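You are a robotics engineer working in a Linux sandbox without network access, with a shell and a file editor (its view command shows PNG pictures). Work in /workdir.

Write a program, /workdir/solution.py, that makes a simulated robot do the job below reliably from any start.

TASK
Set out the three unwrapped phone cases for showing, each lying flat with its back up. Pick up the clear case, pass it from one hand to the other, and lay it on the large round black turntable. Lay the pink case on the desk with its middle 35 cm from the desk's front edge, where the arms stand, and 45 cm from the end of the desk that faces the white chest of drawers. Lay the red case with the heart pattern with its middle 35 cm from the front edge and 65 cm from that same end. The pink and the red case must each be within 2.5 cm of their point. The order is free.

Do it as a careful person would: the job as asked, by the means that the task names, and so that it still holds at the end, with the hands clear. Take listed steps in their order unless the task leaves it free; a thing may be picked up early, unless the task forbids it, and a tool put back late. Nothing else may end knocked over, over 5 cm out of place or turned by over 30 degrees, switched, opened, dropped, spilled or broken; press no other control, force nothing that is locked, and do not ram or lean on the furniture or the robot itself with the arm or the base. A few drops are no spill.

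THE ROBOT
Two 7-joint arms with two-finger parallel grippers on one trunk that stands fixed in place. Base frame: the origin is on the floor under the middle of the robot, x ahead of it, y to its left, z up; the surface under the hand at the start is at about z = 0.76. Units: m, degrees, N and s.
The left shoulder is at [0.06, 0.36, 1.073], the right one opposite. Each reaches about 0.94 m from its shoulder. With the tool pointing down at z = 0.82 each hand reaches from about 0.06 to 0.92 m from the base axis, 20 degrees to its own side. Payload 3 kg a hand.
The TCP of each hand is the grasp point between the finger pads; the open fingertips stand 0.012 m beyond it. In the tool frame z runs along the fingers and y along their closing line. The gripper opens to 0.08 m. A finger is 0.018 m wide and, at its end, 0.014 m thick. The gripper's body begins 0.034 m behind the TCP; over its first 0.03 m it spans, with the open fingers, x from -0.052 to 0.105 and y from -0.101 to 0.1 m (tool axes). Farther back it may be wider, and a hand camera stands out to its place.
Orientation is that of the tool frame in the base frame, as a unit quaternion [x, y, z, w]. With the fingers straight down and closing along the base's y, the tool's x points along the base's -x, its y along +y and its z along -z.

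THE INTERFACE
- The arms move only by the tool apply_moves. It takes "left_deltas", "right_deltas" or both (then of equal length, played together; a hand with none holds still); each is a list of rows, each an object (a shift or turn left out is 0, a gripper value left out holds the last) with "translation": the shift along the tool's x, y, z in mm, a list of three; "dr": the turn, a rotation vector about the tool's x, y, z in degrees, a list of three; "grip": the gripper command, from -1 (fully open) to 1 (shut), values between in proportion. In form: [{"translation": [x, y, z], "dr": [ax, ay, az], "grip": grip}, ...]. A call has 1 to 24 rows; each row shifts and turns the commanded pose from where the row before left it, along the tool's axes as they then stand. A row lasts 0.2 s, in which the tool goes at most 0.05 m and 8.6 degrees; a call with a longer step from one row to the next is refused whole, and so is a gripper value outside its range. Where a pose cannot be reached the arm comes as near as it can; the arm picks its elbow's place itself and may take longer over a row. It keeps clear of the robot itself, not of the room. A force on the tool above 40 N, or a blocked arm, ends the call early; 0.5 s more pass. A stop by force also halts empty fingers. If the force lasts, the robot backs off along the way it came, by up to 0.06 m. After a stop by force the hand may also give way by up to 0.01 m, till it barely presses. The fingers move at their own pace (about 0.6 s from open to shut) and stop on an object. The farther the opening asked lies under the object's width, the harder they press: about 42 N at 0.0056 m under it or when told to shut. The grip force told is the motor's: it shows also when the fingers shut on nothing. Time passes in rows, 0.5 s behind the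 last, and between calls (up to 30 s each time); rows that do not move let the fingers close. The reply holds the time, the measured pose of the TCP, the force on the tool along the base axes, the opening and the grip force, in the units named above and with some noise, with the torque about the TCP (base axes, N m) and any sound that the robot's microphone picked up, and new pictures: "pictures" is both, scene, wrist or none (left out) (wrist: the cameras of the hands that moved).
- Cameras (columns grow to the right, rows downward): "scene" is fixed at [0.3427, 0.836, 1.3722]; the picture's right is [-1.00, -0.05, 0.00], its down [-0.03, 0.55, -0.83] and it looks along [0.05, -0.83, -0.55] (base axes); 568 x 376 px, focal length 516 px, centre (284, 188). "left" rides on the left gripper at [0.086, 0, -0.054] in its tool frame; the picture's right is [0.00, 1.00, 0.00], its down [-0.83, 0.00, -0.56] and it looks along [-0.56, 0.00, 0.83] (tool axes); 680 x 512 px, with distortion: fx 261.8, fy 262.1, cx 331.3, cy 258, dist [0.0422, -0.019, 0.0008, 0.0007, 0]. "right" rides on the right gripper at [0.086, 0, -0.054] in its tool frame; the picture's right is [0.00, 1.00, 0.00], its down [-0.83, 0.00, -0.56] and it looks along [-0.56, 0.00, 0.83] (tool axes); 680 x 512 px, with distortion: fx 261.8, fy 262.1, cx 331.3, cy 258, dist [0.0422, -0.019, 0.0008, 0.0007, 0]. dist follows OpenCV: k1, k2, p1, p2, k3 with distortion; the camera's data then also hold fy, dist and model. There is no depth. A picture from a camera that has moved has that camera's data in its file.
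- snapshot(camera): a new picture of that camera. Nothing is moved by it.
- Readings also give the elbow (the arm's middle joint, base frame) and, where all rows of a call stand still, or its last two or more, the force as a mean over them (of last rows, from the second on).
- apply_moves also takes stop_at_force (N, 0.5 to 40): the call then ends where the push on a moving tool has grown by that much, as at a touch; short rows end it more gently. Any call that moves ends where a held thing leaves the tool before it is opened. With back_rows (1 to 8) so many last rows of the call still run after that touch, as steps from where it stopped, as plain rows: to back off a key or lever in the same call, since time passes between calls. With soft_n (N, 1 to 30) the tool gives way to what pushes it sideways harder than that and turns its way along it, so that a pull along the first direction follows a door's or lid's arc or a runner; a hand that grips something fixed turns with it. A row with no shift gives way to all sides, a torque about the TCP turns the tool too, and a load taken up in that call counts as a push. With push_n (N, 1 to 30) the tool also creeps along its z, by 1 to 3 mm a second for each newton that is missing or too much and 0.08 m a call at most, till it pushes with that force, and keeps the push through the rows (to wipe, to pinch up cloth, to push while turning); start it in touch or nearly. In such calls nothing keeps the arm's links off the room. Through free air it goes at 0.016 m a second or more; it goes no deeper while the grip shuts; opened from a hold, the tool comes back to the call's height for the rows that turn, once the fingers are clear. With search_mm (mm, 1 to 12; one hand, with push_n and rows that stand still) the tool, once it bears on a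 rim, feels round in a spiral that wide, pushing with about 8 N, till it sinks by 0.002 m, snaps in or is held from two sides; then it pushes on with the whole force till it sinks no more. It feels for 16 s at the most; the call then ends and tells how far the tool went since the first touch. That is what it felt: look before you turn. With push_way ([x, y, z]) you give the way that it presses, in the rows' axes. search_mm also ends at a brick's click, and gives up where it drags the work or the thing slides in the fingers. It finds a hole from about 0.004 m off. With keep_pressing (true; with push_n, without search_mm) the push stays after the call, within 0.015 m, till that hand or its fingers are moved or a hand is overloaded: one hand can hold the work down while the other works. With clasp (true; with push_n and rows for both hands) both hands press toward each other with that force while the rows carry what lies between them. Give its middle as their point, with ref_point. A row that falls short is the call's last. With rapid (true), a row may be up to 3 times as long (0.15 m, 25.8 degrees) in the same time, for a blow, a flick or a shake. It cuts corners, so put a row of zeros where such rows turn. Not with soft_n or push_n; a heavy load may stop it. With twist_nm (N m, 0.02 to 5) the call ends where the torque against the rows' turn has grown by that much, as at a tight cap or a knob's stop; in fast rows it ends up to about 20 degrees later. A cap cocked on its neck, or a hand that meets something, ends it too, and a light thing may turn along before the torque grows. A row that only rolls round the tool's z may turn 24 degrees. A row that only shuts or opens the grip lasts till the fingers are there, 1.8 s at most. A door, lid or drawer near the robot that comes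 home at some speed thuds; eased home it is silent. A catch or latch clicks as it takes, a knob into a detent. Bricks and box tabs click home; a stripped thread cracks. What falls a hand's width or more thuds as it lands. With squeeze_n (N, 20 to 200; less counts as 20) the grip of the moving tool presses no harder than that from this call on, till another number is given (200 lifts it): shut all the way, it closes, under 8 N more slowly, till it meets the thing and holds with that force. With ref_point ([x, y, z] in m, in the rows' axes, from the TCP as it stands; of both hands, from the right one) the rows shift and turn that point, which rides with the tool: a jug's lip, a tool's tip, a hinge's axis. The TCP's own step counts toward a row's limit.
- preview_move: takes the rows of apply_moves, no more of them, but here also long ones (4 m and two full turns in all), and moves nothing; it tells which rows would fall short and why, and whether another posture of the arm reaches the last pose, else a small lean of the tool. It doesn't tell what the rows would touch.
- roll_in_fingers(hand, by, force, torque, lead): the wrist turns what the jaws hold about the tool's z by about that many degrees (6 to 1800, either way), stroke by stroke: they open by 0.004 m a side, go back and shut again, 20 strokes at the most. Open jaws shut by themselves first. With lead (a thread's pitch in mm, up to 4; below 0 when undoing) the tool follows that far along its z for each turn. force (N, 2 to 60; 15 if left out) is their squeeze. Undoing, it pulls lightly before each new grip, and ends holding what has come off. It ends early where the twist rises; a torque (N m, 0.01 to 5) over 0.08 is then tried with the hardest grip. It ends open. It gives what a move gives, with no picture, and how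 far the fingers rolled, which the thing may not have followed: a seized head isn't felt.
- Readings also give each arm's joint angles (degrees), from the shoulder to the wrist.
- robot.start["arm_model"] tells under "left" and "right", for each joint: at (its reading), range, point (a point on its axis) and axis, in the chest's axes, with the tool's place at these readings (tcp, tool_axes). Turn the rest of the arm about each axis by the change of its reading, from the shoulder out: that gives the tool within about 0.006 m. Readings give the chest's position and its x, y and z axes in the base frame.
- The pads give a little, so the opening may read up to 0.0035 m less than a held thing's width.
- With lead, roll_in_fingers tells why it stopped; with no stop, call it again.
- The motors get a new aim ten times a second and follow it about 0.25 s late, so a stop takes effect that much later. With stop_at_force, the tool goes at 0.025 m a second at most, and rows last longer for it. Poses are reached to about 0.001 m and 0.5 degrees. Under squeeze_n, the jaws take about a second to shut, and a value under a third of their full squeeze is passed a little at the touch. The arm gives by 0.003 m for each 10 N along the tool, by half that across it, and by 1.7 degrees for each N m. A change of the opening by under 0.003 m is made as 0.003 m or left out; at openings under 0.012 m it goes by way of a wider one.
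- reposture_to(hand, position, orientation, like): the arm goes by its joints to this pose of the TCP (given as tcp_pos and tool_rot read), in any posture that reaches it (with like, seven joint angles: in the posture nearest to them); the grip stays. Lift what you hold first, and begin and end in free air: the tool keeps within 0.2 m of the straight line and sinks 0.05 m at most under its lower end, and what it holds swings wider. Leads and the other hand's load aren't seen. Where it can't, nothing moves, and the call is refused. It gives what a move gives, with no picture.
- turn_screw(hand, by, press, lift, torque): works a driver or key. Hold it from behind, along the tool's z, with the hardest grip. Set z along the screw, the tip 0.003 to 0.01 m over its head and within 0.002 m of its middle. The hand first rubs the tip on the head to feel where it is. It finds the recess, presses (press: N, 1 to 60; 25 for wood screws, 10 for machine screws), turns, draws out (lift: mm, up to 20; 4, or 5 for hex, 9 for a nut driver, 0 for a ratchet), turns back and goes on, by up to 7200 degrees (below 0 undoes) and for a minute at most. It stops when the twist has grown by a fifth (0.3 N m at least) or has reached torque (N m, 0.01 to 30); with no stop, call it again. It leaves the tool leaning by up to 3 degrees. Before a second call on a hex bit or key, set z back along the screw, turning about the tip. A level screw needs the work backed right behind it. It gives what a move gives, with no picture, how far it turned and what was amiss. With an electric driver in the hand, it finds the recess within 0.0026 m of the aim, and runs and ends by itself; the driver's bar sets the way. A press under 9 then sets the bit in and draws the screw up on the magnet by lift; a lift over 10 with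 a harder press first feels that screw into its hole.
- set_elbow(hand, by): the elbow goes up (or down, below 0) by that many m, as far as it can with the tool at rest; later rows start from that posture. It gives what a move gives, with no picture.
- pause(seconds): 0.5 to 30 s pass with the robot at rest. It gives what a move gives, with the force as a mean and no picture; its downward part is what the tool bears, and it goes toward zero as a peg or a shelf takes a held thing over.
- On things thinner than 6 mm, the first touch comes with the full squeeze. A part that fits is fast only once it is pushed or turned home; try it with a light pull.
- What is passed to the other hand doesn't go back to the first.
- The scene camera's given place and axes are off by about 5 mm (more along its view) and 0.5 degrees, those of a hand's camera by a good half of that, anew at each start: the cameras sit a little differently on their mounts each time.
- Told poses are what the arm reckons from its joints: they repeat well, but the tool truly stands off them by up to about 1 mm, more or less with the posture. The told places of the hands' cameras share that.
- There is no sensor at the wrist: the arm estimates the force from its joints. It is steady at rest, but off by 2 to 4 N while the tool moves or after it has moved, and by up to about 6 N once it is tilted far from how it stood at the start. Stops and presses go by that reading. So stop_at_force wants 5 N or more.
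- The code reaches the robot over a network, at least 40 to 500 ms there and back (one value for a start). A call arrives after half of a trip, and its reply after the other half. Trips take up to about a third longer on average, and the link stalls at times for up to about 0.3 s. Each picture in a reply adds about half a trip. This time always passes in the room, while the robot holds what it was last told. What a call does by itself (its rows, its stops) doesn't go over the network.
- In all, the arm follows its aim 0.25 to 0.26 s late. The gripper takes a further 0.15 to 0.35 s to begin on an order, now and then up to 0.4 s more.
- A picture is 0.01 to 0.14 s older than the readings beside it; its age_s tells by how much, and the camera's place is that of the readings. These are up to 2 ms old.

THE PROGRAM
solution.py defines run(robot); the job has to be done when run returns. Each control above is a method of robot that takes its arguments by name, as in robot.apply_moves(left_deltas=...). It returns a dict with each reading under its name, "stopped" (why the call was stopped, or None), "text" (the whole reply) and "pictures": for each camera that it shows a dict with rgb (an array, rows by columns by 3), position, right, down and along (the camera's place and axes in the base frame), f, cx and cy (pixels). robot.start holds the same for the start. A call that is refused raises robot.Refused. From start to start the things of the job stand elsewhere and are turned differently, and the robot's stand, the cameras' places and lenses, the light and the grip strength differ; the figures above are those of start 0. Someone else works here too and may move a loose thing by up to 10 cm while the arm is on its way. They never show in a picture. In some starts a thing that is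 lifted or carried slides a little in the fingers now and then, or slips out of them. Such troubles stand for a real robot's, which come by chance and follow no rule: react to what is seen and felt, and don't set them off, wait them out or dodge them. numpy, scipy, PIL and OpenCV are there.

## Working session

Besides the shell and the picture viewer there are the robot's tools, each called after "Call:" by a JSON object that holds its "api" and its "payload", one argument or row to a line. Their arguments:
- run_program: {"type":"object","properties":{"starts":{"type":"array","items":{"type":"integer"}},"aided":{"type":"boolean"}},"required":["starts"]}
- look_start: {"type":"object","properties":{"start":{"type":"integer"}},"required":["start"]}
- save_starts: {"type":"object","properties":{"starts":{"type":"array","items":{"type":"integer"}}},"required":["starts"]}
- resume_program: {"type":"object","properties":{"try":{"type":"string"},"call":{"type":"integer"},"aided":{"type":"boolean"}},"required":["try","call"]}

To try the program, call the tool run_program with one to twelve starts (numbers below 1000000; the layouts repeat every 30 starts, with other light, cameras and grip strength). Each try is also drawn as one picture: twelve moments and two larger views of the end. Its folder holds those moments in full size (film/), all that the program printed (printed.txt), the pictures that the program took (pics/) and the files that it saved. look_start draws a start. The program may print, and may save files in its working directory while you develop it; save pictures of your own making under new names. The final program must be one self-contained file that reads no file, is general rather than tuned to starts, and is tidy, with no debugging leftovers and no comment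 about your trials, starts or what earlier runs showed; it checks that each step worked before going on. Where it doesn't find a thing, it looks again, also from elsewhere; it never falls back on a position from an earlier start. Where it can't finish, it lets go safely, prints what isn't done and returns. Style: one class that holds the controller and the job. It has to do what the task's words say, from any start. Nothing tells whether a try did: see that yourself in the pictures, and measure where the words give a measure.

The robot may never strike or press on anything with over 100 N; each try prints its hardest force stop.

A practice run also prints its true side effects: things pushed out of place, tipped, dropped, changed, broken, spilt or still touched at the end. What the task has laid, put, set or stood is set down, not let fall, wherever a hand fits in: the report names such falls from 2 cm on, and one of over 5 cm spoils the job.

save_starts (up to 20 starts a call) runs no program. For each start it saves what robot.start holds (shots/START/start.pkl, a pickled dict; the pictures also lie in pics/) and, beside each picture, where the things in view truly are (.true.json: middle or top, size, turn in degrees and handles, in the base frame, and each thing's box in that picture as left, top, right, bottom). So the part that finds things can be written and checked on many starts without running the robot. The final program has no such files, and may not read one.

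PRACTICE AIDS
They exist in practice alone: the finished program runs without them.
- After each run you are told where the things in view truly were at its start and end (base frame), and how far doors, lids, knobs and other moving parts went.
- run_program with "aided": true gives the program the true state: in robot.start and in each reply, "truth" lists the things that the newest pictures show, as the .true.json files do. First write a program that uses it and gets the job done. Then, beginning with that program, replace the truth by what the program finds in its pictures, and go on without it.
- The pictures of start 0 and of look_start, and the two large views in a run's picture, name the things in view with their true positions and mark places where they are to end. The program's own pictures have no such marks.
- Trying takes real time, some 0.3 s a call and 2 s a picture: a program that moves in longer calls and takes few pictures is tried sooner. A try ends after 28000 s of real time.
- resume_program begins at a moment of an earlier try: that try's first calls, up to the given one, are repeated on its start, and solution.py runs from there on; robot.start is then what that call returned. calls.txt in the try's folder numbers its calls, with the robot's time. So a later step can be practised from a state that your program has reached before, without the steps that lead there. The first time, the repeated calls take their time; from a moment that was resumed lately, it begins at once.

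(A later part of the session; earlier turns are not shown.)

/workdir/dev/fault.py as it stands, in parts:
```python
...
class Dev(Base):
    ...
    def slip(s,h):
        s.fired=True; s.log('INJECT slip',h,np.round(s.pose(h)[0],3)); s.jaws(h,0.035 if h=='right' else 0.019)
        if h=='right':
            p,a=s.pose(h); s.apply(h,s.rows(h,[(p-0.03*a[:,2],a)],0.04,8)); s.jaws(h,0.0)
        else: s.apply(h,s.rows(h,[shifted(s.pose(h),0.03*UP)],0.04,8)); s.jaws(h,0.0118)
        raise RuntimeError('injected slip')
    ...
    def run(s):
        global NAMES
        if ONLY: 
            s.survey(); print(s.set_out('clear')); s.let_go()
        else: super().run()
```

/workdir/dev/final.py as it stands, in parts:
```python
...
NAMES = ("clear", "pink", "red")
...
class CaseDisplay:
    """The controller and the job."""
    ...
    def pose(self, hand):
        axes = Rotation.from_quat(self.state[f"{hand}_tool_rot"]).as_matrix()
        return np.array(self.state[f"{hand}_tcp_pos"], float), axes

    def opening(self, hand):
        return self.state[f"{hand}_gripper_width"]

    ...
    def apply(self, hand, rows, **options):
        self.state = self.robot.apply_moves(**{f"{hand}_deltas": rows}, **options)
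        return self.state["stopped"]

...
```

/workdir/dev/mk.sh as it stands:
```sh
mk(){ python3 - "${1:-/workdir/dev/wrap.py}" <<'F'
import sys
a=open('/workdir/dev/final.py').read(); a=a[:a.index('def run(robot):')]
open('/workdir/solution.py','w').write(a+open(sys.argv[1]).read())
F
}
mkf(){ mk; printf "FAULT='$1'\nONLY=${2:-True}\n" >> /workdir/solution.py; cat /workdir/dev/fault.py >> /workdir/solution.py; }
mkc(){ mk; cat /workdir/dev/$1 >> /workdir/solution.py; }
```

Call:
{"api": "run_program", "payload": {
  "starts": [140,162,198],
  "aided": true
}}

```text
start 140: the program ran to its end; ended at 129 s after 75 calls; force stops 0; side effects: none; picture: runs/028_start140/film.png
truly, at the start (base frame, m): clear argyle phone case middle [0.321, -0.086, 0.766], turned -113.0 degrees; turntable top [0.81, -0.245, 0.799], turned -90.0 degrees; pink argyle phone case middle [0.374, -0.24, 0.766], turned -90.0 degrees; right side of the desk top [0.64, -0.1, 0.76], turned -90.0 degrees; red heart phone case middle [0.342, 0.1, 0.766], turned -90.0 degrees; desk middle [0.621, 0.4, 0.38], turned -90.0 degrees; microfibre cloth middle [0.594, -0.302, 0.761], its own corners [[0.518, -0.236, 0.761], [0.529, -0.374, 0.761], [0.666, -0.367, 0.761], [0.655, -0.23, 0.761]], 100% lying open; spray pump middle [0.575, -0.485, 0.891], slid to -0.0 (shut 0.0, open 0.006); screen cleaner spray middle [0.575, -0.485, 0.819], turned -90.0 degrees; red flower phone case middle [0.766, 0.258, 0.767], turned -84.0 degrees; red flower case bag middle [0.763, 0.257, 0.767]; volume up key middle [0.513, 0.309, 0.764], slid to -0.0 (shut 0.0, open 0.001); volume down key middle [0.501, 0.309, 0.764], slid to -0.0 (shut 0.0, open 0.001); printer 7 key middle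 [0.716, -0.408, 0.813], slid to -0.0 (shut 0.0, open 0.002); turntable power key middle [0.732, -0.245, 0.776], slid to -0.0 (shut 0.0, open 0.002); phone middle [0.47, 0.35, 0.765], turned -90.0 degrees
truly, at the end (base frame, m): clear argyle phone case middle [0.812, -0.245, 0.805], turned 90.0 degrees; turntable top [0.81, -0.245, 0.799], turned -90.0 degrees; pink argyle phone case middle [0.374, -0.24, 0.766], turned -90.0 degrees; right side of the desk top [0.64, -0.1, 0.76], turned -90.0 degrees; red heart phone case middle [0.342, 0.1, 0.766], turned -90.0 degrees; desk middle [0.621, 0.4, 0.38], turned -90.0 degrees; spray pump middle [0.575, -0.485, 0.891], slid to -0.0 (shut 0.0, open 0.006); screen cleaner spray middle [0.575, -0.485, 0.819], turned -90.0 degrees; phone middle [0.47, 0.35, 0.765], turned -90.0 degrees; printer 7 key middle [0.716, -0.408, 0.813], slid to -0.0 (shut 0.0, open 0.002); printer 8 key middle [0.716, -0.436, 0.813], slid to -0.0 (shut 0.0, open 0.002); printer 9 key middle [0.716, -0.464, 0.813], slid to -0.0 (shut 0.0, open 0.002); printer print key middle [0.716, -0.492, 0.813], slid to -0.0 (shut 0.0, open 0.002); printer 4 key middle [0.741, -0.408, 0.813], slid to -0.0 (shut 0.0, open 0.002); printer 5 key middle [0.741, -0.436, 0.813], slid to -0.0 (shut 0.0, open 0.002); microfibre cloth middle [0.594, -0.302, 0.761], its own corners [[0.518, -0.236, 0.761], [0.529, -0.374, 0.761], [0.666, -0.367, 0.761], [0.655, -0.23, 0.761]], 100% lying open
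truly, parts that move: spray pump slides from 0 (shut) to 6 (open) mm: -0 at the start, -0 to -0 on the way, -0 at the end; volume up key slides from 0 (shut) to 1 (open) mm: -0 at the start, -0 to -0 on the way, -0 at the end; volume down key slides from 0 (shut) to 1 (open) mm: -0 at the start, -0 to -0 on the way, -0 at the end; printer 7 key slides from 0 (shut) to 2 (open) mm: -0 at the start, -0 to -0 on the way, -0 at the end; turntable power key slides from 0 (shut) to 2 (open) mm: -0 at the start, -0 to -0 on the way, -0 at the end; printer 8 key slides from 0 (shut) to 2 (open) mm: -0 at the start, -0 to -0 on the way, -0 at the end; printer 4 key slides from 0 (shut) to 2 (open) mm: -0 at the start, -0 to -0 on the way, -0 at the end; printer 9 key slides from 0 (shut) to 2 (open) mm: -0 at the start, -0 to -0 on the way, -0 at the end
The clear case: injected setback.
True

start 162: the program ran to its end; ended at 175 s after 103 calls; force stops 0; side effects: none; picture: runs/028_start162/film.png
truly, at the start (base frame, m): clear argyle phone case middle [0.323, 0.028, 0.766], turned 11.0 degrees; turntable top [0.76, -0.245, 0.799], turned -90.0 degrees; pink argyle phone case middle [0.304, -0.125, 0.766], turned -90.0 degrees; right side of the desk top [0.59, -0.1, 0.76], turned -90.0 degrees; red heart phone case middle [0.311, 0.224, 0.766], turned -90.0 degrees; desk middle [0.571, 0.4, 0.38], turned -90.0 degrees; turntable power key middle [0.682, -0.245, 0.776], slid to -0.0 (shut 0.0, open 0.002); printer 7 key middle [0.666, -0.408, 0.813], slid to -0.0 (shut 0.0, open 0.002); printer 4 key middle [0.691, -0.408, 0.813], slid to -0.0 (shut 0.0, open 0.002); turntable platter middle [0.76, -0.245, 0.796], turned to -0.0 degrees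 (shut 0.0, open 360.0); microfibre cloth middle [0.544, -0.302, 0.761], its own corners [[0.468, -0.236, 0.761], [0.479, -0.374, 0.761], [0.616, -0.367, 0.761], [0.605, -0.23, 0.761]], 100% lying open; printer 1 key middle [0.716, -0.408, 0.813], slid to -0.0 (shut 0.0, open 0.002); printer 8 key middle [0.666, -0.436, 0.813], slid to -0.0 (shut 0.0, open 0.002); printer 5 key middle [0.691, -0.436, 0.813], slid to -0.0 (shut 0.0, open 0.002); display turntable middle [0.76, -0.245, 0.775], turned -90.0 degrees; printer 2 key middle [0.716, -0.436, 0.813], slid to -0.0 (shut 0.0, open 0.002)
truly, at the end (base frame, m): clear argyle phone case middle [0.76, -0.244, 0.805], turned 90.0 degrees; turntable top [0.76, -0.245, 0.799], turned -91.0 degrees; pink argyle phone case middle [0.304, -0.125, 0.766], turned -90.0 degrees; right side of the desk top [0.59, -0.1, 0.76], turned -90.0 degrees; red heart phone case middle [0.311, 0.224, 0.766], turned -90.0 degrees; desk middle [0.571, 0.4, 0.38], turned -90.0 degrees; spray pump middle [0.525, -0.485, 0.891], slid to -0.0 (shut 0.0, open 0.006); screen cleaner spray middle [0.525, -0.485, 0.819], turned -90.0 degrees; printer 7 key middle [0.666, -0.408, 0.813], slid to -0.0 (shut 0.0, open 0.002); printer 8 key middle [0.666, -0.436, 0.813], slid to -0.0 (shut 0.0, open 0.002); printer 9 key middle [0.666, -0.464, 0.813], slid to -0.0 (shut 0.0, open 0.002); printer print key middle [0.666, -0.492, 0.813], slid to -0.0 (shut 0.0, open 0.002); printer 4 key middle [0.691, -0.408, 0.813], slid to -0.0 (shut 0.0, open 0.002); printer 5 key middle [0.691, -0.436, 0.813], slid to -0.0 (shut 0.0, open 0.002); printer 6 key middle [0.691, -0.464, 0.813], slid to -0.0 (shut 0.0, open 0.002); volume up key middle [0.493,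 0.466, 0.764], slid to -0.0 (shut 0.0, open 0.001)
truly, parts that move: turntable power key slides from 0 (shut) to 2 (open) mm: -0 at the start, -0 to -0 on the way, -0 at the end; printer 7 key slides from 0 (shut) to 2 (open) mm: -0 at the start, -0 to -0 on the way, -0 at the end; printer 4 key slides from 0 (shut) to 2 (open) mm: -0 at the start, -0 to -0 on the way, -0 at the end; turntable platter turns from 0 (shut) to 360 (open) degrees: -0 at the start, -0.8 to -0 on the way, -0.6 at the end; printer 1 key slides from 0 (shut) to 2 (open) mm: -0 at the start, -0 to -0 on the way, -0 at the end; printer 8 key slides from 0 (shut) to 2 (open) mm: -0 at the start, -0 to -0 on the way, -0 at the end; printer 5 key slides from 0 (shut) to 2 (open) mm: -0 at the start, -0 to -0 on the way, -0 at the end; printer 2 key slides from 0 (shut) to 2 (open) mm: -0 at the start, -0 to -0 on the way, -0 at the end
The clear case: injected setback.
The clear case: stopped in row 13 (right hand): the held thing left the tool; the commanded pose is now the measured one.
True

start 198: the program ran to its end; ended at 137 s after 74 calls; force stops 0; side effects: none; picture: runs/028_start198/film.png
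truly, at the start (base frame, m): clear argyle phone case middle [0.431, 0.09, 0.766], turned -126.0 degrees; turntable top [0.81, -0.195, 0.799], turned -90.0 degrees; pink argyle phone case middle [0.431, -0.099, 0.766], turned -90.0 degrees; right side of the desk top [0.64, -0.05, 0.76], turned -90.0 degrees; red heart phone case middle [0.451, 0.267, 0.766], turned -90.0 degrees; desk middle [0.621, 0.45, 0.38], turned -90.0 degrees; volume down key middle [0.531, 0.483, 0.764], slid to -0.0 (shut 0.0, open 0.001); volume up key middle [0.543, 0.483, 0.764], slid to -0.0 (shut 0.0, open 0.001); microfibre cloth middle [0.594, -0.252, 0.761], its own corners [[0.518, -0.186, 0.761], [0.529, -0.324, 0.761], [0.666, -0.317, 0.761], [0.655, -0.18, 0.761]], 100% lying open; turntable power key middle [0.732, -0.195, 0.776], slid to -0.0 (shut 0.0, open 0.002); red flower phone case middle [0.766, 0.308, 0.767], turned -84.0 degrees; red flower case bag middle [0.763, 0.307, 0.767]; spray pump middle [0.575, -0.435, 0.891], slid to -0.0 (shut 0.0, open 0.006); phone middle [0.5, 0.524, 0.765], turned -90.0 degrees; printer 7 key middle [0.716, -0.358, 0.813], slid to -0.0 (shut 0.0, open 0.002); turntable platter middle [0.81, -0.195, 0.796], turned to -0.0 degrees (shut 0.0, open 360.0)
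truly, at the end (base frame, m): clear argyle phone case middle [0.812, -0.196, 0.805], turned 90.0 degrees; turntable top [0.81, -0.195, 0.799], turned -90.0 degrees; pink argyle phone case middle [0.431, -0.099, 0.766], turned -90.0 degrees; right side of the desk top [0.64, -0.05, 0.76], turned -90.0 degrees; red heart phone case middle [0.451, 0.267, 0.766], turned -90.0 degrees; desk middle [0.621, 0.45, 0.38], turned -90.0 degrees; spray pump middle [0.575, -0.435, 0.891], slid to -0.0 (shut 0.0, open 0.006); screen cleaner spray middle [0.575, -0.435, 0.819], turned -90.0 degrees; printer 9 key middle [0.716, -0.414, 0.813], slid to -0.0 (shut 0.0, open 0.002); printer print key middle [0.716, -0.442, 0.813], slid to -0.0 (shut 0.0, open 0.002); phone middle [0.5, 0.524, 0.765], turned -90.0 degrees; printer 8 key middle [0.716, -0.386, 0.813], slid to -0.0 (shut 0.0, open 0.002); printer 7 key middle [0.716, -0.358, 0.813], slid to -0.0 (shut 0.0, open 0.002); printer 6 key middle [0.741, -0.414, 0.813], slid to -0.0 (shut 0.0, open 0.002); printer 0 key middle [0.741, -0.442, 0.813], slid to -0.0 (shut 0.0, open 0.002); printer 5 key middle [0.741, -0.386, 0.813], slid to -0.0 (shut 0.0, open 0.002)
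truly, parts that move: volume down key slides from 0 (shut) to 1 (open) mm: -0 at the start, -0 to -0 on the way, -0 at the end; volume up key slides from 0 (shut) to 1 (open) mm: -0 at the start, -0 to -0 on the way, -0 at the end; turntable power key slides from 0 (shut) to 2 (open) mm: -0 at the start, -0 to -0 on the way, -0 at the end; spray pump slides from 0 (shut) to 6 (open) mm: -0 at the start, -0 to -0 on the way, -0 at the end; printer 7 key slides from 0 (shut) to 2 (open) mm: -0 at the start, -0 to -0 on the way, -0 at the end; turntable platter turns from 0 (shut) to 360 (open) degrees: -0 at the start, -0 to 0.6 on the way, 0.1 at the end; printer 4 key slides from 0 (shut) to 2 (open) mm: -0 at the start, -0 to -0 on the way, -0 at the end; printer 8 key slides from 0 (shut) to 2 (open) mm: -0 at the start, -0 to -0 on the way, -0 at the end
The clear case: injected setback.
True
```

```bash
cd /workdir; sed -n '/injected/,$p' runs/028_start162/log.txt | cut -c1-175; echo; sed -n '/injected/,$p' runs/028_start140/log.txt | cut -c1-130 | grep -E "search|stop|pick"
```

```text
[57] let_go RuntimeError('injected setback')
[60]  jaws right 0.04 0.04 0.2 z 0.8355
[61]  jaws right 0.08 0.0799 0.6 z 0.8355
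[64]  stop right [ 0.4778 -0.04    0.8014] [-1.2, -0.1, 1.3] stopped in row 3 (right hand): the force on the tool changed by as much as was asked; the  | lower_by_corner
[77] look 5 look_from clear right ([0.518, 0.01, 0.766], 87.0, 0)
[77]  tt True [ 0.7581 -0.2454  0.799 ] [0.76, -0.245, 0.799]
[77]  search clear on black [0. 0.] None
[82] look 6 look_from clear right ([0.518, 0.01, 0.766], 87.0, 0)
[82]  tt True [ 0.7571 -0.2452  0.799 ] [0.76, -0.245, 0.799]
[82]  search clear on black [0. 0.] None
[85] look 7 look_from clear right ([0.518, 0.01, 0.766], 87.0, 0)
[85]  search clear [0.18 0.18] None
[85]  search clear on white [0.38 0.97] (array([0.5151, 0.0093, 0.76  ]), np.float64(86.9))
[87] approach ('right', -1) [44, 23, 0, 104, 0, 54, 47]
[89]  jaws right 0.022 0.0222 0.1 z 0.9643
[90] look 8 pick clear right ([0.518, 0.01, 0.766], 87.0, 0)
[90]  search clear on white [0.44 0.65] (array([0.5173, 0.0102, 0.76  ]), np.float64(85.8))
[97]  stop right [0.5283 0.0797 0.7885] [-0.7, 0.0, 3.0] stopped in row 7 (right hand): the force on the tool changed by as much as was asked; the  | grip_bridge
[102]  jaws right 0.0118 0.0137 17.8 z 0.774
[107]  stop right [ 0.6799 -0.2223  0.8436] [-1.8, -0.4, 1.9] stopped in row 13 (right hand): the held thing left the tool; the commanded pose is now th | move
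[107] let_go RuntimeError('stopped in row 13 (right hand): the held thing left the tool; the commanded pose is now the measured one')
[113]  stop right [0.5274 0.0714 0.7782] [-1.2, -0.5, 0.1] stopped in row 4 (right hand): the force on the tool changed by as much as was asked; the  | set_down
[114]  jaws right 0.019 0.0185 0.0 z 0.7782
[125] look 9 look_from clear right ([0.52, 0.003, 0.766], 87.0, 0)
[125]  tt True [ 0.7582 -0.2458  0.799 ] [0.76, -0.245, 0.799]
[125]  search clear on black [0. 0.] None
[128] look 10 look_from clear right ([0.52, 0.003, 0.766], 87.0, 0)
[128]  tt True [ 0.7568 -0.2451  0.799 ] [0.76, -0.245, 0.799]
[128]  search clear on black [0. 0.] None
[134] look 11 look_from clear left ([0.52, 0.003, 0.766], 87.0, 0)
[134]  search clear [0.2  0.26] None
[134]  search clear on white [0.45 0.98] (array([0.5201, 0.0021, 0.76  ]), np.float64(87.2))
[140] approach ('right', -1) [42, 22, 0, 104, 0, 53, 46]
[142]  jaws right 0.022 0.0215 0.0 z 0.9638
[144] look 12 pick clear right ([0.52, 0.003, 0.766], 87.0, 0)
[144]  search clear on white [0.41 0.98] (array([0.5188, 0.0026, 0.76  ]), np.float64(86.5))
[150]  stop right [0.528  0.0721 0.7882] [-1.6, -0.9, -1.0] stopped in row 8 (right hand): the force on the tool changed by as much as was asked; the  | grip_bridge
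[156]  jaws right 0.0118 0.0137 19.0 z 0.7742
[161]  hold right 0.0133 19.0
[164]  stop right [ 0.6908 -0.2394  0.8171] [0.3, 1.7, 1.6] stopped in row 4 (right hand): the held thing left the tool; the commanded pose is now the | set_down
[165]  jaws right 0.019 0.0189 0.1 z 0.8171
[172] look 13 look_from clear right ([0.76, -0.244, 0.805], 180.0, 0)
[172]  tt True [ 0.7579 -0.2458  0.799 ] [0.76, -0.245, 0.799]
[172]  search clear on black [0.33 0.87] (array([ 0.7575, -0.2479,  0.799 ]), np.float64(176.2))
[172] let_go None

[69]  stop right [ 0.5317 -0.0388  0.8011] [0.9, -0.5, 1.8] stopped in row 3 (right hand): the force on the tool changed by as muc
[82]  search clear on black [0. 0.] None
[86]  search clear on black [0. 0.] None
[90]  search clear [0.18 0.19] None
[90]  search clear on white [0.48 0.98] (array([0.5708, 0.0093, 0.76  ]), np.float64(88.2))
[96] look 8 pick clear right ([0.572, 0.011, 0.766], 88.0, 0)
[96]  search clear on white [0.43 0.88] (array([0.5723, 0.0098, 0.76  ]), np.float64(87.7))
[102]  stop right [0.5808 0.0797 0.788 ] [1.8, 0.2, 1.9] stopped in row 8 (right hand): the force on the tool changed by as much a
[125]  search clear on black [0.37 0.89] (array([ 0.8101, -0.2484,  0.799 ]), np.float64(177.4))
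```

View /workdir/runs/028_start162/film.png

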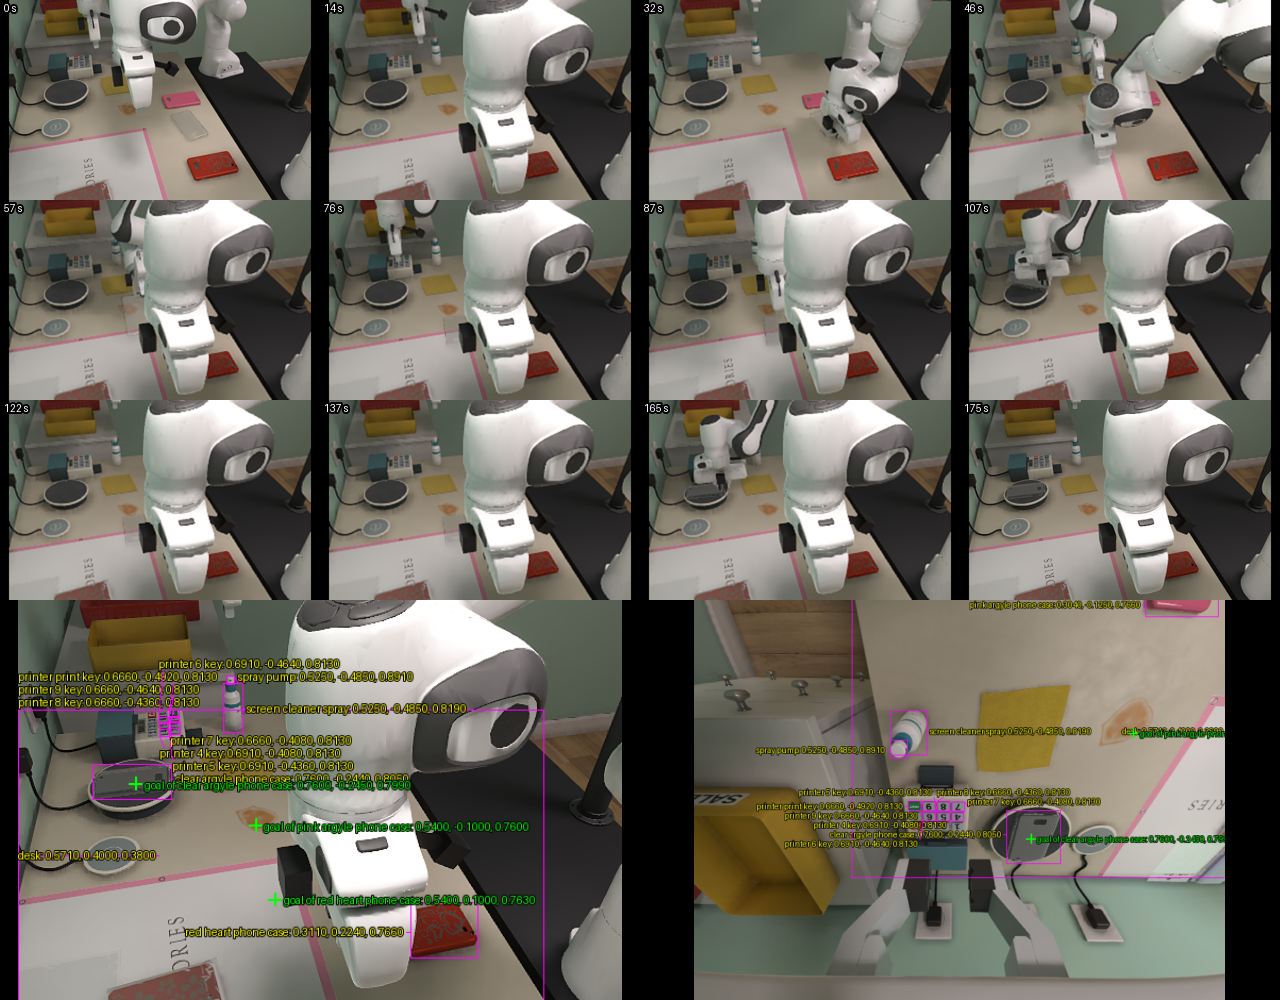

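```bash
cd /workdir/dev; python3 - <<'E'
s=open('fault.py').read()
s=s.replace("""        global NAMES
""","""        global FAULT
        if isinstance(FAULT,str) and ',' in FAULT:
            opts=FAULT.split(','); x=s.state['truth']; d=next(t for t in x if t['name']=='desk')['centre']
            FAULT=opts[{0.4:0,0.45:1,0.5:2}[round(d[1],2)]]; print('FAULT',FAULT)
""")
open('fault.py','w').write(s)
E
. ./mk.sh; mkf B,C,E
```

```text
(no output)
```

Call:
{"api": "run_program", "payload": {
  "starts": [200,191,197],
  "aided": true
}}

```text
start 200: the program ran to its end; ended at 186 s after 112 calls; force stops 0; side effects: none; picture: runs/029_start200/film.png
truly, at the start (base frame, m): clear argyle phone case middle [0.321, -0.086, 0.766], turned -113.0 degrees; turntable top [0.81, -0.245, 0.799], turned -90.0 degrees; pink argyle phone case middle [0.374, -0.24, 0.766], turned -90.0 degrees; right side of the desk top [0.64, -0.1, 0.76], turned -90.0 degrees; red heart phone case middle [0.342, 0.1, 0.766], turned -90.0 degrees; desk middle [0.621, 0.4, 0.38], turned -90.0 degrees; spray pump middle [0.575, -0.485, 0.891], slid to -0.0 (shut 0.0, open 0.006); screen cleaner spray middle [0.575, -0.485, 0.819], turned -90.0 degrees; printer 7 key middle [0.716, -0.408, 0.813], slid to -0.0 (shut 0.0, open 0.002); printer 8 key middle [0.716, -0.436, 0.813], slid to -0.0 (shut 0.0, open 0.002); printer 9 key middle [0.716, -0.464, 0.813], slid to -0.0 (shut 0.0, open 0.002); printer print key middle [0.716, -0.492, 0.813], slid to -0.0 (shut 0.0, open 0.002); volume up key middle [0.513, 0.309, 0.764], slid to -0.0 (shut 0.0, open 0.001); red flower phone case middle [0.766, 0.258, 0.767], turned -84.0 degrees; printer 4 key middle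 [0.741, -0.408, 0.813], slid to -0.0 (shut 0.0, open 0.002); microfibre cloth middle [0.594, -0.302, 0.761], its own corners [[0.518, -0.236, 0.761], [0.529, -0.374, 0.761], [0.666, -0.367, 0.761], [0.655, -0.23, 0.761]], 100% lying open
truly, at the end (base frame, m): clear argyle phone case middle [0.799, -0.249, 0.805], turned -50.0 degrees; turntable top [0.81, -0.245, 0.799], turned -89.0 degrees; pink argyle phone case middle [0.374, -0.24, 0.766], turned -90.0 degrees; right side of the desk top [0.64, -0.1, 0.76], turned -90.0 degrees; red heart phone case middle [0.342, 0.1, 0.766], turned -90.0 degrees; desk middle [0.621, 0.4, 0.38], turned -90.0 degrees; spray pump middle [0.575, -0.485, 0.891], slid to -0.0 (shut 0.0, open 0.006); screen cleaner spray middle [0.575, -0.485, 0.819], turned -90.0 degrees; phone middle [0.47, 0.35, 0.765], turned -90.0 degrees; printer 7 key middle [0.716, -0.408, 0.813], slid to -0.0 (shut 0.0, open 0.002); printer 8 key middle [0.716, -0.436, 0.813], slid to -0.0 (shut 0.0, open 0.002); printer 9 key middle [0.716, -0.464, 0.813], slid to -0.0 (shut 0.0, open 0.002); printer print key middle [0.716, -0.492, 0.813], slid to -0.0 (shut 0.0, open 0.002); printer 4 key middle [0.741, -0.408, 0.813], slid to -0.0 (shut 0.0, open 0.002); printer 5 key middle [0.741, -0.436, 0.813], slid to -0.0 (shut 0.0, open 0.002); microfibre cloth middle [0.594, -0.302, 0.761], its own corners [[0.518, -0.236, 0.761], [0.529, -0.374, 0.761], [0.666, -0.367, 0.761], [0.655, -0.23, 0.761]], 100% lying open
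truly, parts that move: spray pump slides from 0 (shut) to 6 (open) mm: -0 at the start, -0 to -0 on the way, -0 at the end; printer 7 key slides from 0 (shut) to 2 (open) mm: -0 at the start, -0 to -0 on the way, -0 at the end; printer 8 key slides from 0 (shut) to 2 (open) mm: -0 at the start, -0 to -0 on the way, -0 at the end; printer 9 key slides from 0 (shut) to 2 (open) mm: -0 at the start, -0 to -0 on the way, -0 at the end; printer print key slides from 0 (shut) to 2 (open) mm: -0 at the start, -0 to -0 on the way, -0 at the end; volume up key slides from 0 (shut) to 1 (open) mm: -0 at the start, -0 to -0 on the way, -0 at the end; printer 4 key slides from 0 (shut) to 2 (open) mm: -0 at the start, -0 to -0 on the way, -0 at the end; printer 5 key slides from 0 (shut) to 2 (open) mm: -0 at the start, -0 to -0 on the way, -0 at the end
FAULT B
The clear case: it is no longer under the finger.
The clear case: injected slip.
The clear case: stopped in row 4 (left hand): the held thing left the tool; the commanded pose is now the measured one.
True

start 191: the program ran to its end; ended at 178 s after 91 calls; force stops 0; side effects: none; picture: runs/029_start191/film.png
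truly, at the start (base frame, m): clear argyle phone case middle [0.416, 0.064, 0.766], turned 80.0 degrees; turntable top [0.81, -0.195, 0.799], turned -90.0 degrees; pink argyle phone case middle [0.385, -0.071, 0.766], turned -90.0 degrees; right side of the desk top [0.64, -0.05, 0.76], turned -90.0 degrees; red heart phone case middle [0.456, 0.183, 0.766], turned -90.0 degrees; desk middle [0.621, 0.45, 0.38], turned -90.0 degrees; microfibre cloth middle [0.594, -0.252, 0.761], its own corners [[0.518, -0.186, 0.761], [0.529, -0.323, 0.761], [0.666, -0.317, 0.761], [0.655, -0.18, 0.761]], 100% lying open; turntable power key middle [0.732, -0.195, 0.776], slid to -0.0 (shut 0.0, open 0.002); spray pump middle [0.575, -0.435, 0.891], slid to -0.0 (shut 0.0, open 0.006); red flower phone case middle [0.765, 0.308, 0.767], turned -84.0 degrees; red flower case bag middle [0.763, 0.308, 0.767]; printer 7 key middle [0.716, -0.358, 0.813], slid to -0.0 (shut 0.0, open 0.002); printer 4 key middle [0.741, -0.358, 0.813], slid to -0.0 (shut 0.0, open 0.002); turntable platter middle [0.81, -0.195, 0.796], turned to -0.0 degrees (shut 0.0, open 360.0); printer 8 key middle [0.716, -0.386, 0.813], slid to -0.0 (shut 0.0, open 0.002); screen cleaner spray middle [0.575, -0.435, 0.819], turned -90.0 degrees
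truly, at the end (base frame, m): clear argyle phone case middle [0.799, -0.195, 0.805], turned -50.0 degrees; turntable top [0.81, -0.195, 0.799], turned -90.0 degrees; pink argyle phone case middle [0.385, -0.071, 0.766], turned -90.0 degrees; right side of the desk top [0.64, -0.05, 0.76], turned -90.0 degrees; red heart phone case middle [0.456, 0.183, 0.766], turned -90.0 degrees; desk middle [0.621, 0.45, 0.38], turned -90.0 degrees; spray pump middle [0.575, -0.435, 0.891], slid to -0.0 (shut 0.0, open 0.006); screen cleaner spray middle [0.575, -0.435, 0.819], turned -90.0 degrees; printer 9 key middle [0.716, -0.414, 0.813], slid to -0.0 (shut 0.0, open 0.002); printer print key middle [0.716, -0.442, 0.813], slid to -0.0 (shut 0.0, open 0.002); printer 8 key middle [0.716, -0.386, 0.813], slid to -0.0 (shut 0.0, open 0.002); printer 7 key middle [0.716, -0.358, 0.813], slid to -0.0 (shut 0.0, open 0.002); printer 6 key middle [0.741, -0.414, 0.813], slid to -0.0 (shut 0.0, open 0.002); printer 0 key middle [0.741, -0.442, 0.813], slid to -0.0 (shut 0.0, open 0.002); printer 5 key middle [0.741, -0.386, 0.813], slid to -0.0 (shut 0.0, open 0.002); printer 4 key middle [0.741, -0.358, 0.813], slid to -0.0 (shut 0.0, open 0.002)
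truly, parts that move: turntable power key slides from 0 (shut) to 2 (open) mm: -0 at the start, -0 to -0 on the way, -0 at the end; spray pump slides from 0 (shut) to 6 (open) mm: -0 at the start, -0 to -0 on the way, -0 at the end; printer 7 key slides from 0 (shut) to 2 (open) mm: -0 at the start, -0 to -0 on the way, -0 at the end; printer 4 key slides from 0 (shut) to 2 (open) mm: -0 at the start, -0 to -0 on the way, -0 at the end; turntable platter turns from 0 (shut) to 360 (open) degrees: -0 at the start, -0.7 to -0 on the way, -0.3 at the end; printer 8 key slides from 0 (shut) to 2 (open) mm: -0 at the start, -0 to -0 on the way, -0 at the end; volume down key slides from 0 (shut) to 1 (open) mm: -0 at the start, -0 to -0 on the way, -0 at the end; volume up key slides from 0 (shut) to 1 (open) mm: -0 at the start, -0 to -0 on the way, -0 at the end
FAULT C
The clear case: it is no longer under the finger.
The clear case: the right hand missed it.
True

start 197: the program ran to its end; ended at 119 s after 72 calls; force stops 0; side effects: none; picture: runs/029_start197/film.png
truly, at the start (base frame, m): clear argyle phone case middle [0.332, 0.073, 0.766], turned -98.0 degrees; turntable top [0.76, -0.145, 0.799], turned -90.0 degrees; pink argyle phone case middle [0.34, -0.089, 0.766], turned -90.0 degrees; right side of the desk top [0.59, 0.0, 0.76], turned -90.0 degrees; red heart phone case middle [0.345, 0.248, 0.766], turned -90.0 degrees; desk middle [0.571, 0.5, 0.38], turned -90.0 degrees; printer 7 key middle [0.666, -0.308, 0.813], slid to -0.0 (shut 0.0, open 0.002); printer 4 key middle [0.691, -0.308, 0.813], slid to -0.0 (shut 0.0, open 0.002); printer 8 key middle [0.666, -0.336, 0.813], slid to -0.0 (shut 0.0, open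 0.002); spray pump middle [0.525, -0.385, 0.891], slid to -0.0 (shut 0.0, open 0.006); printer 5 key middle [0.691, -0.336, 0.813], slid to -0.0 (shut 0.0, open 0.002); printer 1 key middle [0.716, -0.308, 0.813], slid to -0.0 (shut 0.0, open 0.002); printer 9 key middle [0.666, -0.364, 0.813], slid to -0.0 (shut 0.0, open 0.002); printer 2 key middle [0.716, -0.336, 0.813], slid to -0.0 (shut 0.0, open 0.002); printer 6 key middle [0.691, -0.364, 0.813], slid to -0.0 (shut 0.0, open 0.002); printer 3 key middle [0.716, -0.364, 0.813], slid to -0.0 (shut 0.0, open 0.002)
truly, at the end (base frame, m): clear argyle phone case middle [0.751, -0.145, 0.805], turned -50.0 degrees; turntable top [0.76, -0.145, 0.799], turned -90.0 degrees; pink argyle phone case middle [0.34, -0.089, 0.766], turned -90.0 degrees; right side of the desk top [0.59, 0.0, 0.76], turned -90.0 degrees; red heart phone case middle [0.345, 0.248, 0.766], turned -90.0 degrees; desk middle [0.571, 0.5, 0.38], turned -90.0 degrees; spray pump middle [0.525, -0.385, 0.891], slid to -0.0 (shut 0.0, open 0.006); screen cleaner spray middle [0.525, -0.385, 0.819], turned -90.0 degrees; printer print key middle [0.666, -0.392, 0.813], slid to -0.0 (shut 0.0, open 0.002); printer 9 key middle [0.666, -0.364, 0.813], slid to -0.0 (shut 0.0, open 0.002); printer 8 key middle [0.666, -0.336, 0.813], slid to -0.0 (shut 0.0, open 0.002); printer 0 key middle [0.691, -0.392, 0.813], slid to -0.0 (shut 0.0, open 0.002); printer 6 key middle [0.691, -0.364, 0.813], slid to -0.0 (shut 0.0, open 0.002); printer 7 key middle [0.666, -0.308, 0.813], slid to -0.0 (shut 0.0, open 0.002); printer 5 key middle [0.691, -0.336, 0.813], slid to -0.0 (shut 0.0, open 0.002); printer clear key middle [0.716, -0.392, 0.813], slid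 to -0.0 (shut 0.0, open 0.002)
truly, parts that move: printer 7 key slides from 0 (shut) to 2 (open) mm: -0 at the start, -0 to -0 on the way, -0 at the end; printer 4 key slides from 0 (shut) to 2 (open) mm: -0 at the start, -0 to -0 on the way, -0 at the end; printer 8 key slides from 0 (shut) to 2 (open) mm: -0 at the start, -0 to -0 on the way, -0 at the end; spray pump slides from 0 (shut) to 6 (open) mm: -0 at the start, -0 to -0 on the way, -0 at the end; printer 5 key slides from 0 (shut) to 2 (open) mm: -0 at the start, -0 to -0 on the way, -0 at the end; printer 1 key slides from 0 (shut) to 2 (open) mm: -0 at the start, -0 to -0 on the way, -0 at the end; printer 9 key slides from 0 (shut) to 2 (open) mm: -0 at the start, -0 to -0 on the way, -0 at the end; printer 2 key slides from 0 (shut) to 2 (open) mm: -0 at the start, -0 to -0 on the way, -0 at the end
FAULT E
The clear case: it had to be brought within reach of the left hand.
True
```

```bash
cd /workdir; sed -n '/INJECT/,$p' runs/029_start200/log.txt | cut -c1-175 | head -36; grep -h "jaws.* 0.0118 " runs/02[3489]_*/log.txt | awk '{print $NF}' | sort | uniq -c | tr '\n' ' '
```

```text
[68] INJECT slip left [0.576 0.066 0.811]
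[69]  jaws left 0.019 0.0185 0.0 z 0.8113
[71]  jaws left 0.0118 0.0158 23.0 z 0.8411
[71] let_go RuntimeError('injected slip')
[82]  jaws left 0.019 0.0188 0.0 z 0.7742
[92] look 8 look_from clear right ([0.354, -0.035, 0.766], -23.0, 0)
[92]  search clear [0.39 0.99] (array([ 0.3535, -0.0358,  0.76  ]), np.float64(-22.8))
[97] approach ('left', -1) [50, 10, 0, 123, 0, 47, -62]
[99]  jaws left 0.022 0.0218 0.1 z 0.9638
[100] look 9 pick clear left ([0.354, -0.035, 0.766], -23.0, 0)
[100]  search clear [0.39 0.98] (array([ 0.3535, -0.0343,  0.76  ]), np.float64(-22.4))
[104] look 10 pick clear left ([0.354, -0.035, 0.766], -23.0, 0)
[104]  near 0.59 [0.0014 0.68  ]
[107]  stop left [ 0.4158 -0.0661  0.788 ] [-0.8, -0.4, 0.3] stopped in row 7 (left hand): the force on the tool changed by as much as was asked; the c | grip_bridge
[112]  jaws left 0.0118 0.0139 20.2 z 0.7736
[114]  stop left [ 0.4079 -0.0631  0.8051] [0.8, 0.2, -1.2] stopped in row 4 (left hand): the held thing left the tool; the commanded pose is now the  | move
[114] let_go RuntimeError('stopped in row 4 (left hand): the held thing left the tool; the commanded pose is now the measured one')
[122] look 11 look_from clear right ([0.347, -0.035, 0.766], -23.0, 0)
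[122]  search clear [0.39 0.98] (array([ 0.347 , -0.0357,  0.76  ]), np.float64(-22.8))
[127] approach ('left', -1) [48, 9, 2, 123, -1, 48, -62]
[129]  jaws left 0.022 0.0218 0.1 z 0.9639
[131] look 12 pick clear left ([0.347, -0.035, 0.766], -23.0, 0)
[131]  search clear [0.38 0.98] (array([ 0.3478, -0.034 ,  0.76  ]), np.float64(-22.9))
[137]  stop left [ 0.4095 -0.0665  0.788 ] [0.9, -0.5, 0.6] stopped in row 8 (left hand): the force on the tool changed by as much as was asked; the c | grip_bridge
[142]  jaws left 0.0118 0.0139 19.3 z 0.7745
[147]  hold left 0.0139 19.7
[151]  jaws right 0.056 0.0561 0.0 z 0.9996
[152]  hold left 0.0135 18.5
[155]  jaws right 0.0 0.0109 40.2 z 0.8727
[156]  jaws left 0.019 0.0182 0.0 z 0.812
[162]  hold right 0.0109 39.9
[166] look 13 lay_clear_case clear right ([0.793, -0.252, 0.868], 41.0, 28)
[166]  tt True [ 0.8089 -0.2462  0.799 ] [0.81, -0.245, 0.799]
[166]  hold right 0.0109 40.4
[168]  jaws right 0.04 0.0399 0.1 z 0.8744
[170]  jaws right 0.08 0.0799 0.2 z 0.8747
      1 0.7724       1 0.7734       2 0.7736       1 0.7737       3 0.774       1 0.7741       5 0.7742      11 0.7743       6 0.7744       3 0.7745       6 0.7746       1 0.7747       6 0.7748       1 0.7749       3 0.775       5 0.7751       4 0.7752       3 0.7753       1 0.7754       1 0.8411 
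```

```bash
cd /workdir; awk '$2>106 && $2<116' runs/029_start200/calls.txt; cat > dev/y2.py <<'E'
import sys
def run(robot):
    j=CaseDisplay(robot); h='left'; tiles=[]
    for k in range(8):
        j.apply(h,[{"translation":[0,0,0 if k==0 else -5]},{"translation":[0,0,0]}],pictures='wrist')
        t=next((t for t in j.state.get('truth') or [] if t['name'].startswith('clear')),None)
        print(k,round(j.pose(h)[0][2],4),j.opening(h),j.state[h+'_grasp_force'],t and (t['centre'],t['tilt']),(j.state['stopped'] or '')[:60])
E
cd dev; . ./mk.sh; mk y2.py
```

```text
65 107.3 s apply_moves
66 109.8 s apply_moves
67 111.4 s apply_moves
68 112.4 s apply_moves
69 113.7 s apply_moves
70 115.3 s apply_moves
```

Call:
{"api": "resume_program", "payload": {
  "try": "029_start200",
  "call": 68,
  "aided": true
}}

```text
start 200: the program ran to its end; ended at 121 s after 8 calls; force stops 0; side effects: none; picture: runs/030_start200/film.png
truly, at the start (base frame, m): clear argyle phone case middle [0.321, -0.086, 0.766], turned -113.0 degrees; turntable top [0.81, -0.245, 0.799], turned -90.0 degrees; pink argyle phone case middle [0.374, -0.24, 0.766], turned -90.0 degrees; right side of the desk top [0.64, -0.1, 0.76], turned -90.0 degrees; red heart phone case middle [0.342, 0.1, 0.766], turned -90.0 degrees; desk middle [0.621, 0.4, 0.38], turned -90.0 degrees; spray pump middle [0.575, -0.485, 0.891], slid to -0.0 (shut 0.0, open 0.006); screen cleaner spray middle [0.575, -0.485, 0.819], turned -90.0 degrees; printer 7 key middle [0.716, -0.408, 0.813], slid to -0.0 (shut 0.0, open 0.002); printer 8 key middle [0.716, -0.436, 0.813], slid to -0.0 (shut 0.0, open 0.002); printer 9 key middle [0.716, -0.464, 0.813], slid to -0.0 (shut 0.0,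 open 0.002); printer print key middle [0.716, -0.492, 0.813], slid to -0.0 (shut 0.0, open 0.002); volume up key middle [0.513, 0.309, 0.764], slid to -0.0 (shut 0.0, open 0.001); red flower phone case middle [0.766, 0.258, 0.767], turned -84.0 degrees; printer 4 key middle [0.741, -0.408, 0.813], slid to -0.0 (shut 0.0, open 0.002); microfibre cloth middle [0.594, -0.302, 0.761], its own corners [[0.518, -0.236, 0.761], [0.529, -0.374, 0.761], [0.666, -0.367, 0.761], [0.655, -0.23, 0.761]], 100% lying open
truly, at the end (base frame, m): clear argyle phone case middle [0.346, -0.034, 0.766], turned -113.0 degrees; turntable top [0.81, -0.245, 0.799], turned -90.0 degrees; pink argyle phone case middle [0.374, -0.24, 0.766], turned -90.0 degrees; right side of the desk top [0.64, -0.1, 0.76], turned -90.0 degrees; red heart phone case middle [0.342, 0.1, 0.766], turned -90.0 degrees; desk middle [0.621, 0.4, 0.38], turned -90.0 degrees; spray pump middle [0.575, -0.485, 0.891], slid to -0.0 (shut 0.0, open 0.006); screen cleaner spray middle [0.575, -0.485, 0.819], turned -90.0 degrees; microfibre cloth middle [0.594, -0.302, 0.761], its own corners [[0.518, -0.236, 0.761], [0.529, -0.374, 0.761], [0.666, -0.367, 0.761], [0.655, -0.23, 0.761]], 100% lying open; printer 7 key middle [0.716, -0.408, 0.813], slid to -0.0 (shut 0.0, open 0.002); printer 8 key middle [0.716, -0.436, 0.813], slid to -0.0 (shut 0.0, open 0.002); printer 9 key middle [0.716, -0.464, 0.813], slid to -0.0 (shut 0.0, open 0.002); printer print key middle [0.716, -0.492, 0.813], slid to -0.0 (shut 0.0, open 0.002); printer 4 key middle [0.741, -0.408, 0.813], slid to -0.0 (shut 0.0, open 0.002); printer 5 key middle [0.741, -0.436, 0.813], slid to -0.0 (shut 0.0, open 0.002); printer 6 key middle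 [0.741, -0.464, 0.813], slid to -0.0 (shut 0.0, open 0.002)
truly, parts that move: spray pump slides from 0 (shut) to 6 (open) mm: -0 at the start, -0 to -0 on the way, -0 at the end; printer 7 key slides from 0 (shut) to 2 (open) mm: -0 at the start, -0 to -0 on the way, -0 at the end; printer 8 key slides from 0 (shut) to 2 (open) mm: -0 at the start, -0 to -0 on the way, -0 at the end; printer 9 key slides from 0 (shut) to 2 (open) mm: -0 at the start, -0 to -0 on the way, -0 at the end; printer print key slides from 0 (shut) to 2 (open) mm: -0 at the start, -0 to -0 on the way, -0 at the end; volume up key slides from 0 (shut) to 1 (open) mm: -0 at the start, -0 to -0 on the way, -0 at the end; printer 4 key slides from 0 (shut) to 2 (open) mm: -0 at the start, -0 to -0 on the way, -0 at the end; printer 5 key slides from 0 (shut) to 2 (open) mm: -0 at the start, -0 to -0 on the way, -0 at the end
0 0.7739 0.0139 19.8 ([0.347, -0.035, 0.766], 0) 
1 0.7787 0.0139 19.2 ([0.347, -0.035, 0.771], 0) 
2 0.7839 0.0139 19.7 ([0.347, -0.035, 0.776], 0) 
3 0.7893 0.0109 0.0 ([0.346, -0.034, 0.766], 0) stopped in row 2 (left hand): the held thing left the tool; 
4 0.7946 0.0109 0.0 ([0.346, -0.034, 0.766], 0) 
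5 0.7995 0.0109 0.1 ([0.346, -0.034, 0.766], 0) 
6 0.804 0.0109 0.1 ([0.346, -0.034, 0.766], 0) 
7 0.8093 0.0109 0.0 ([0.346, -0.034, 0.766], 0)
```

```bash
cd /workdir/dev; sed -i 's/(p-0.03\*a\[:,2\],a)/(p-0.05*a[:,2],a)/' fault.py; . ./mk.sh; mkf A0.0,A0.55,A1.0
```

```text
(no output)
```

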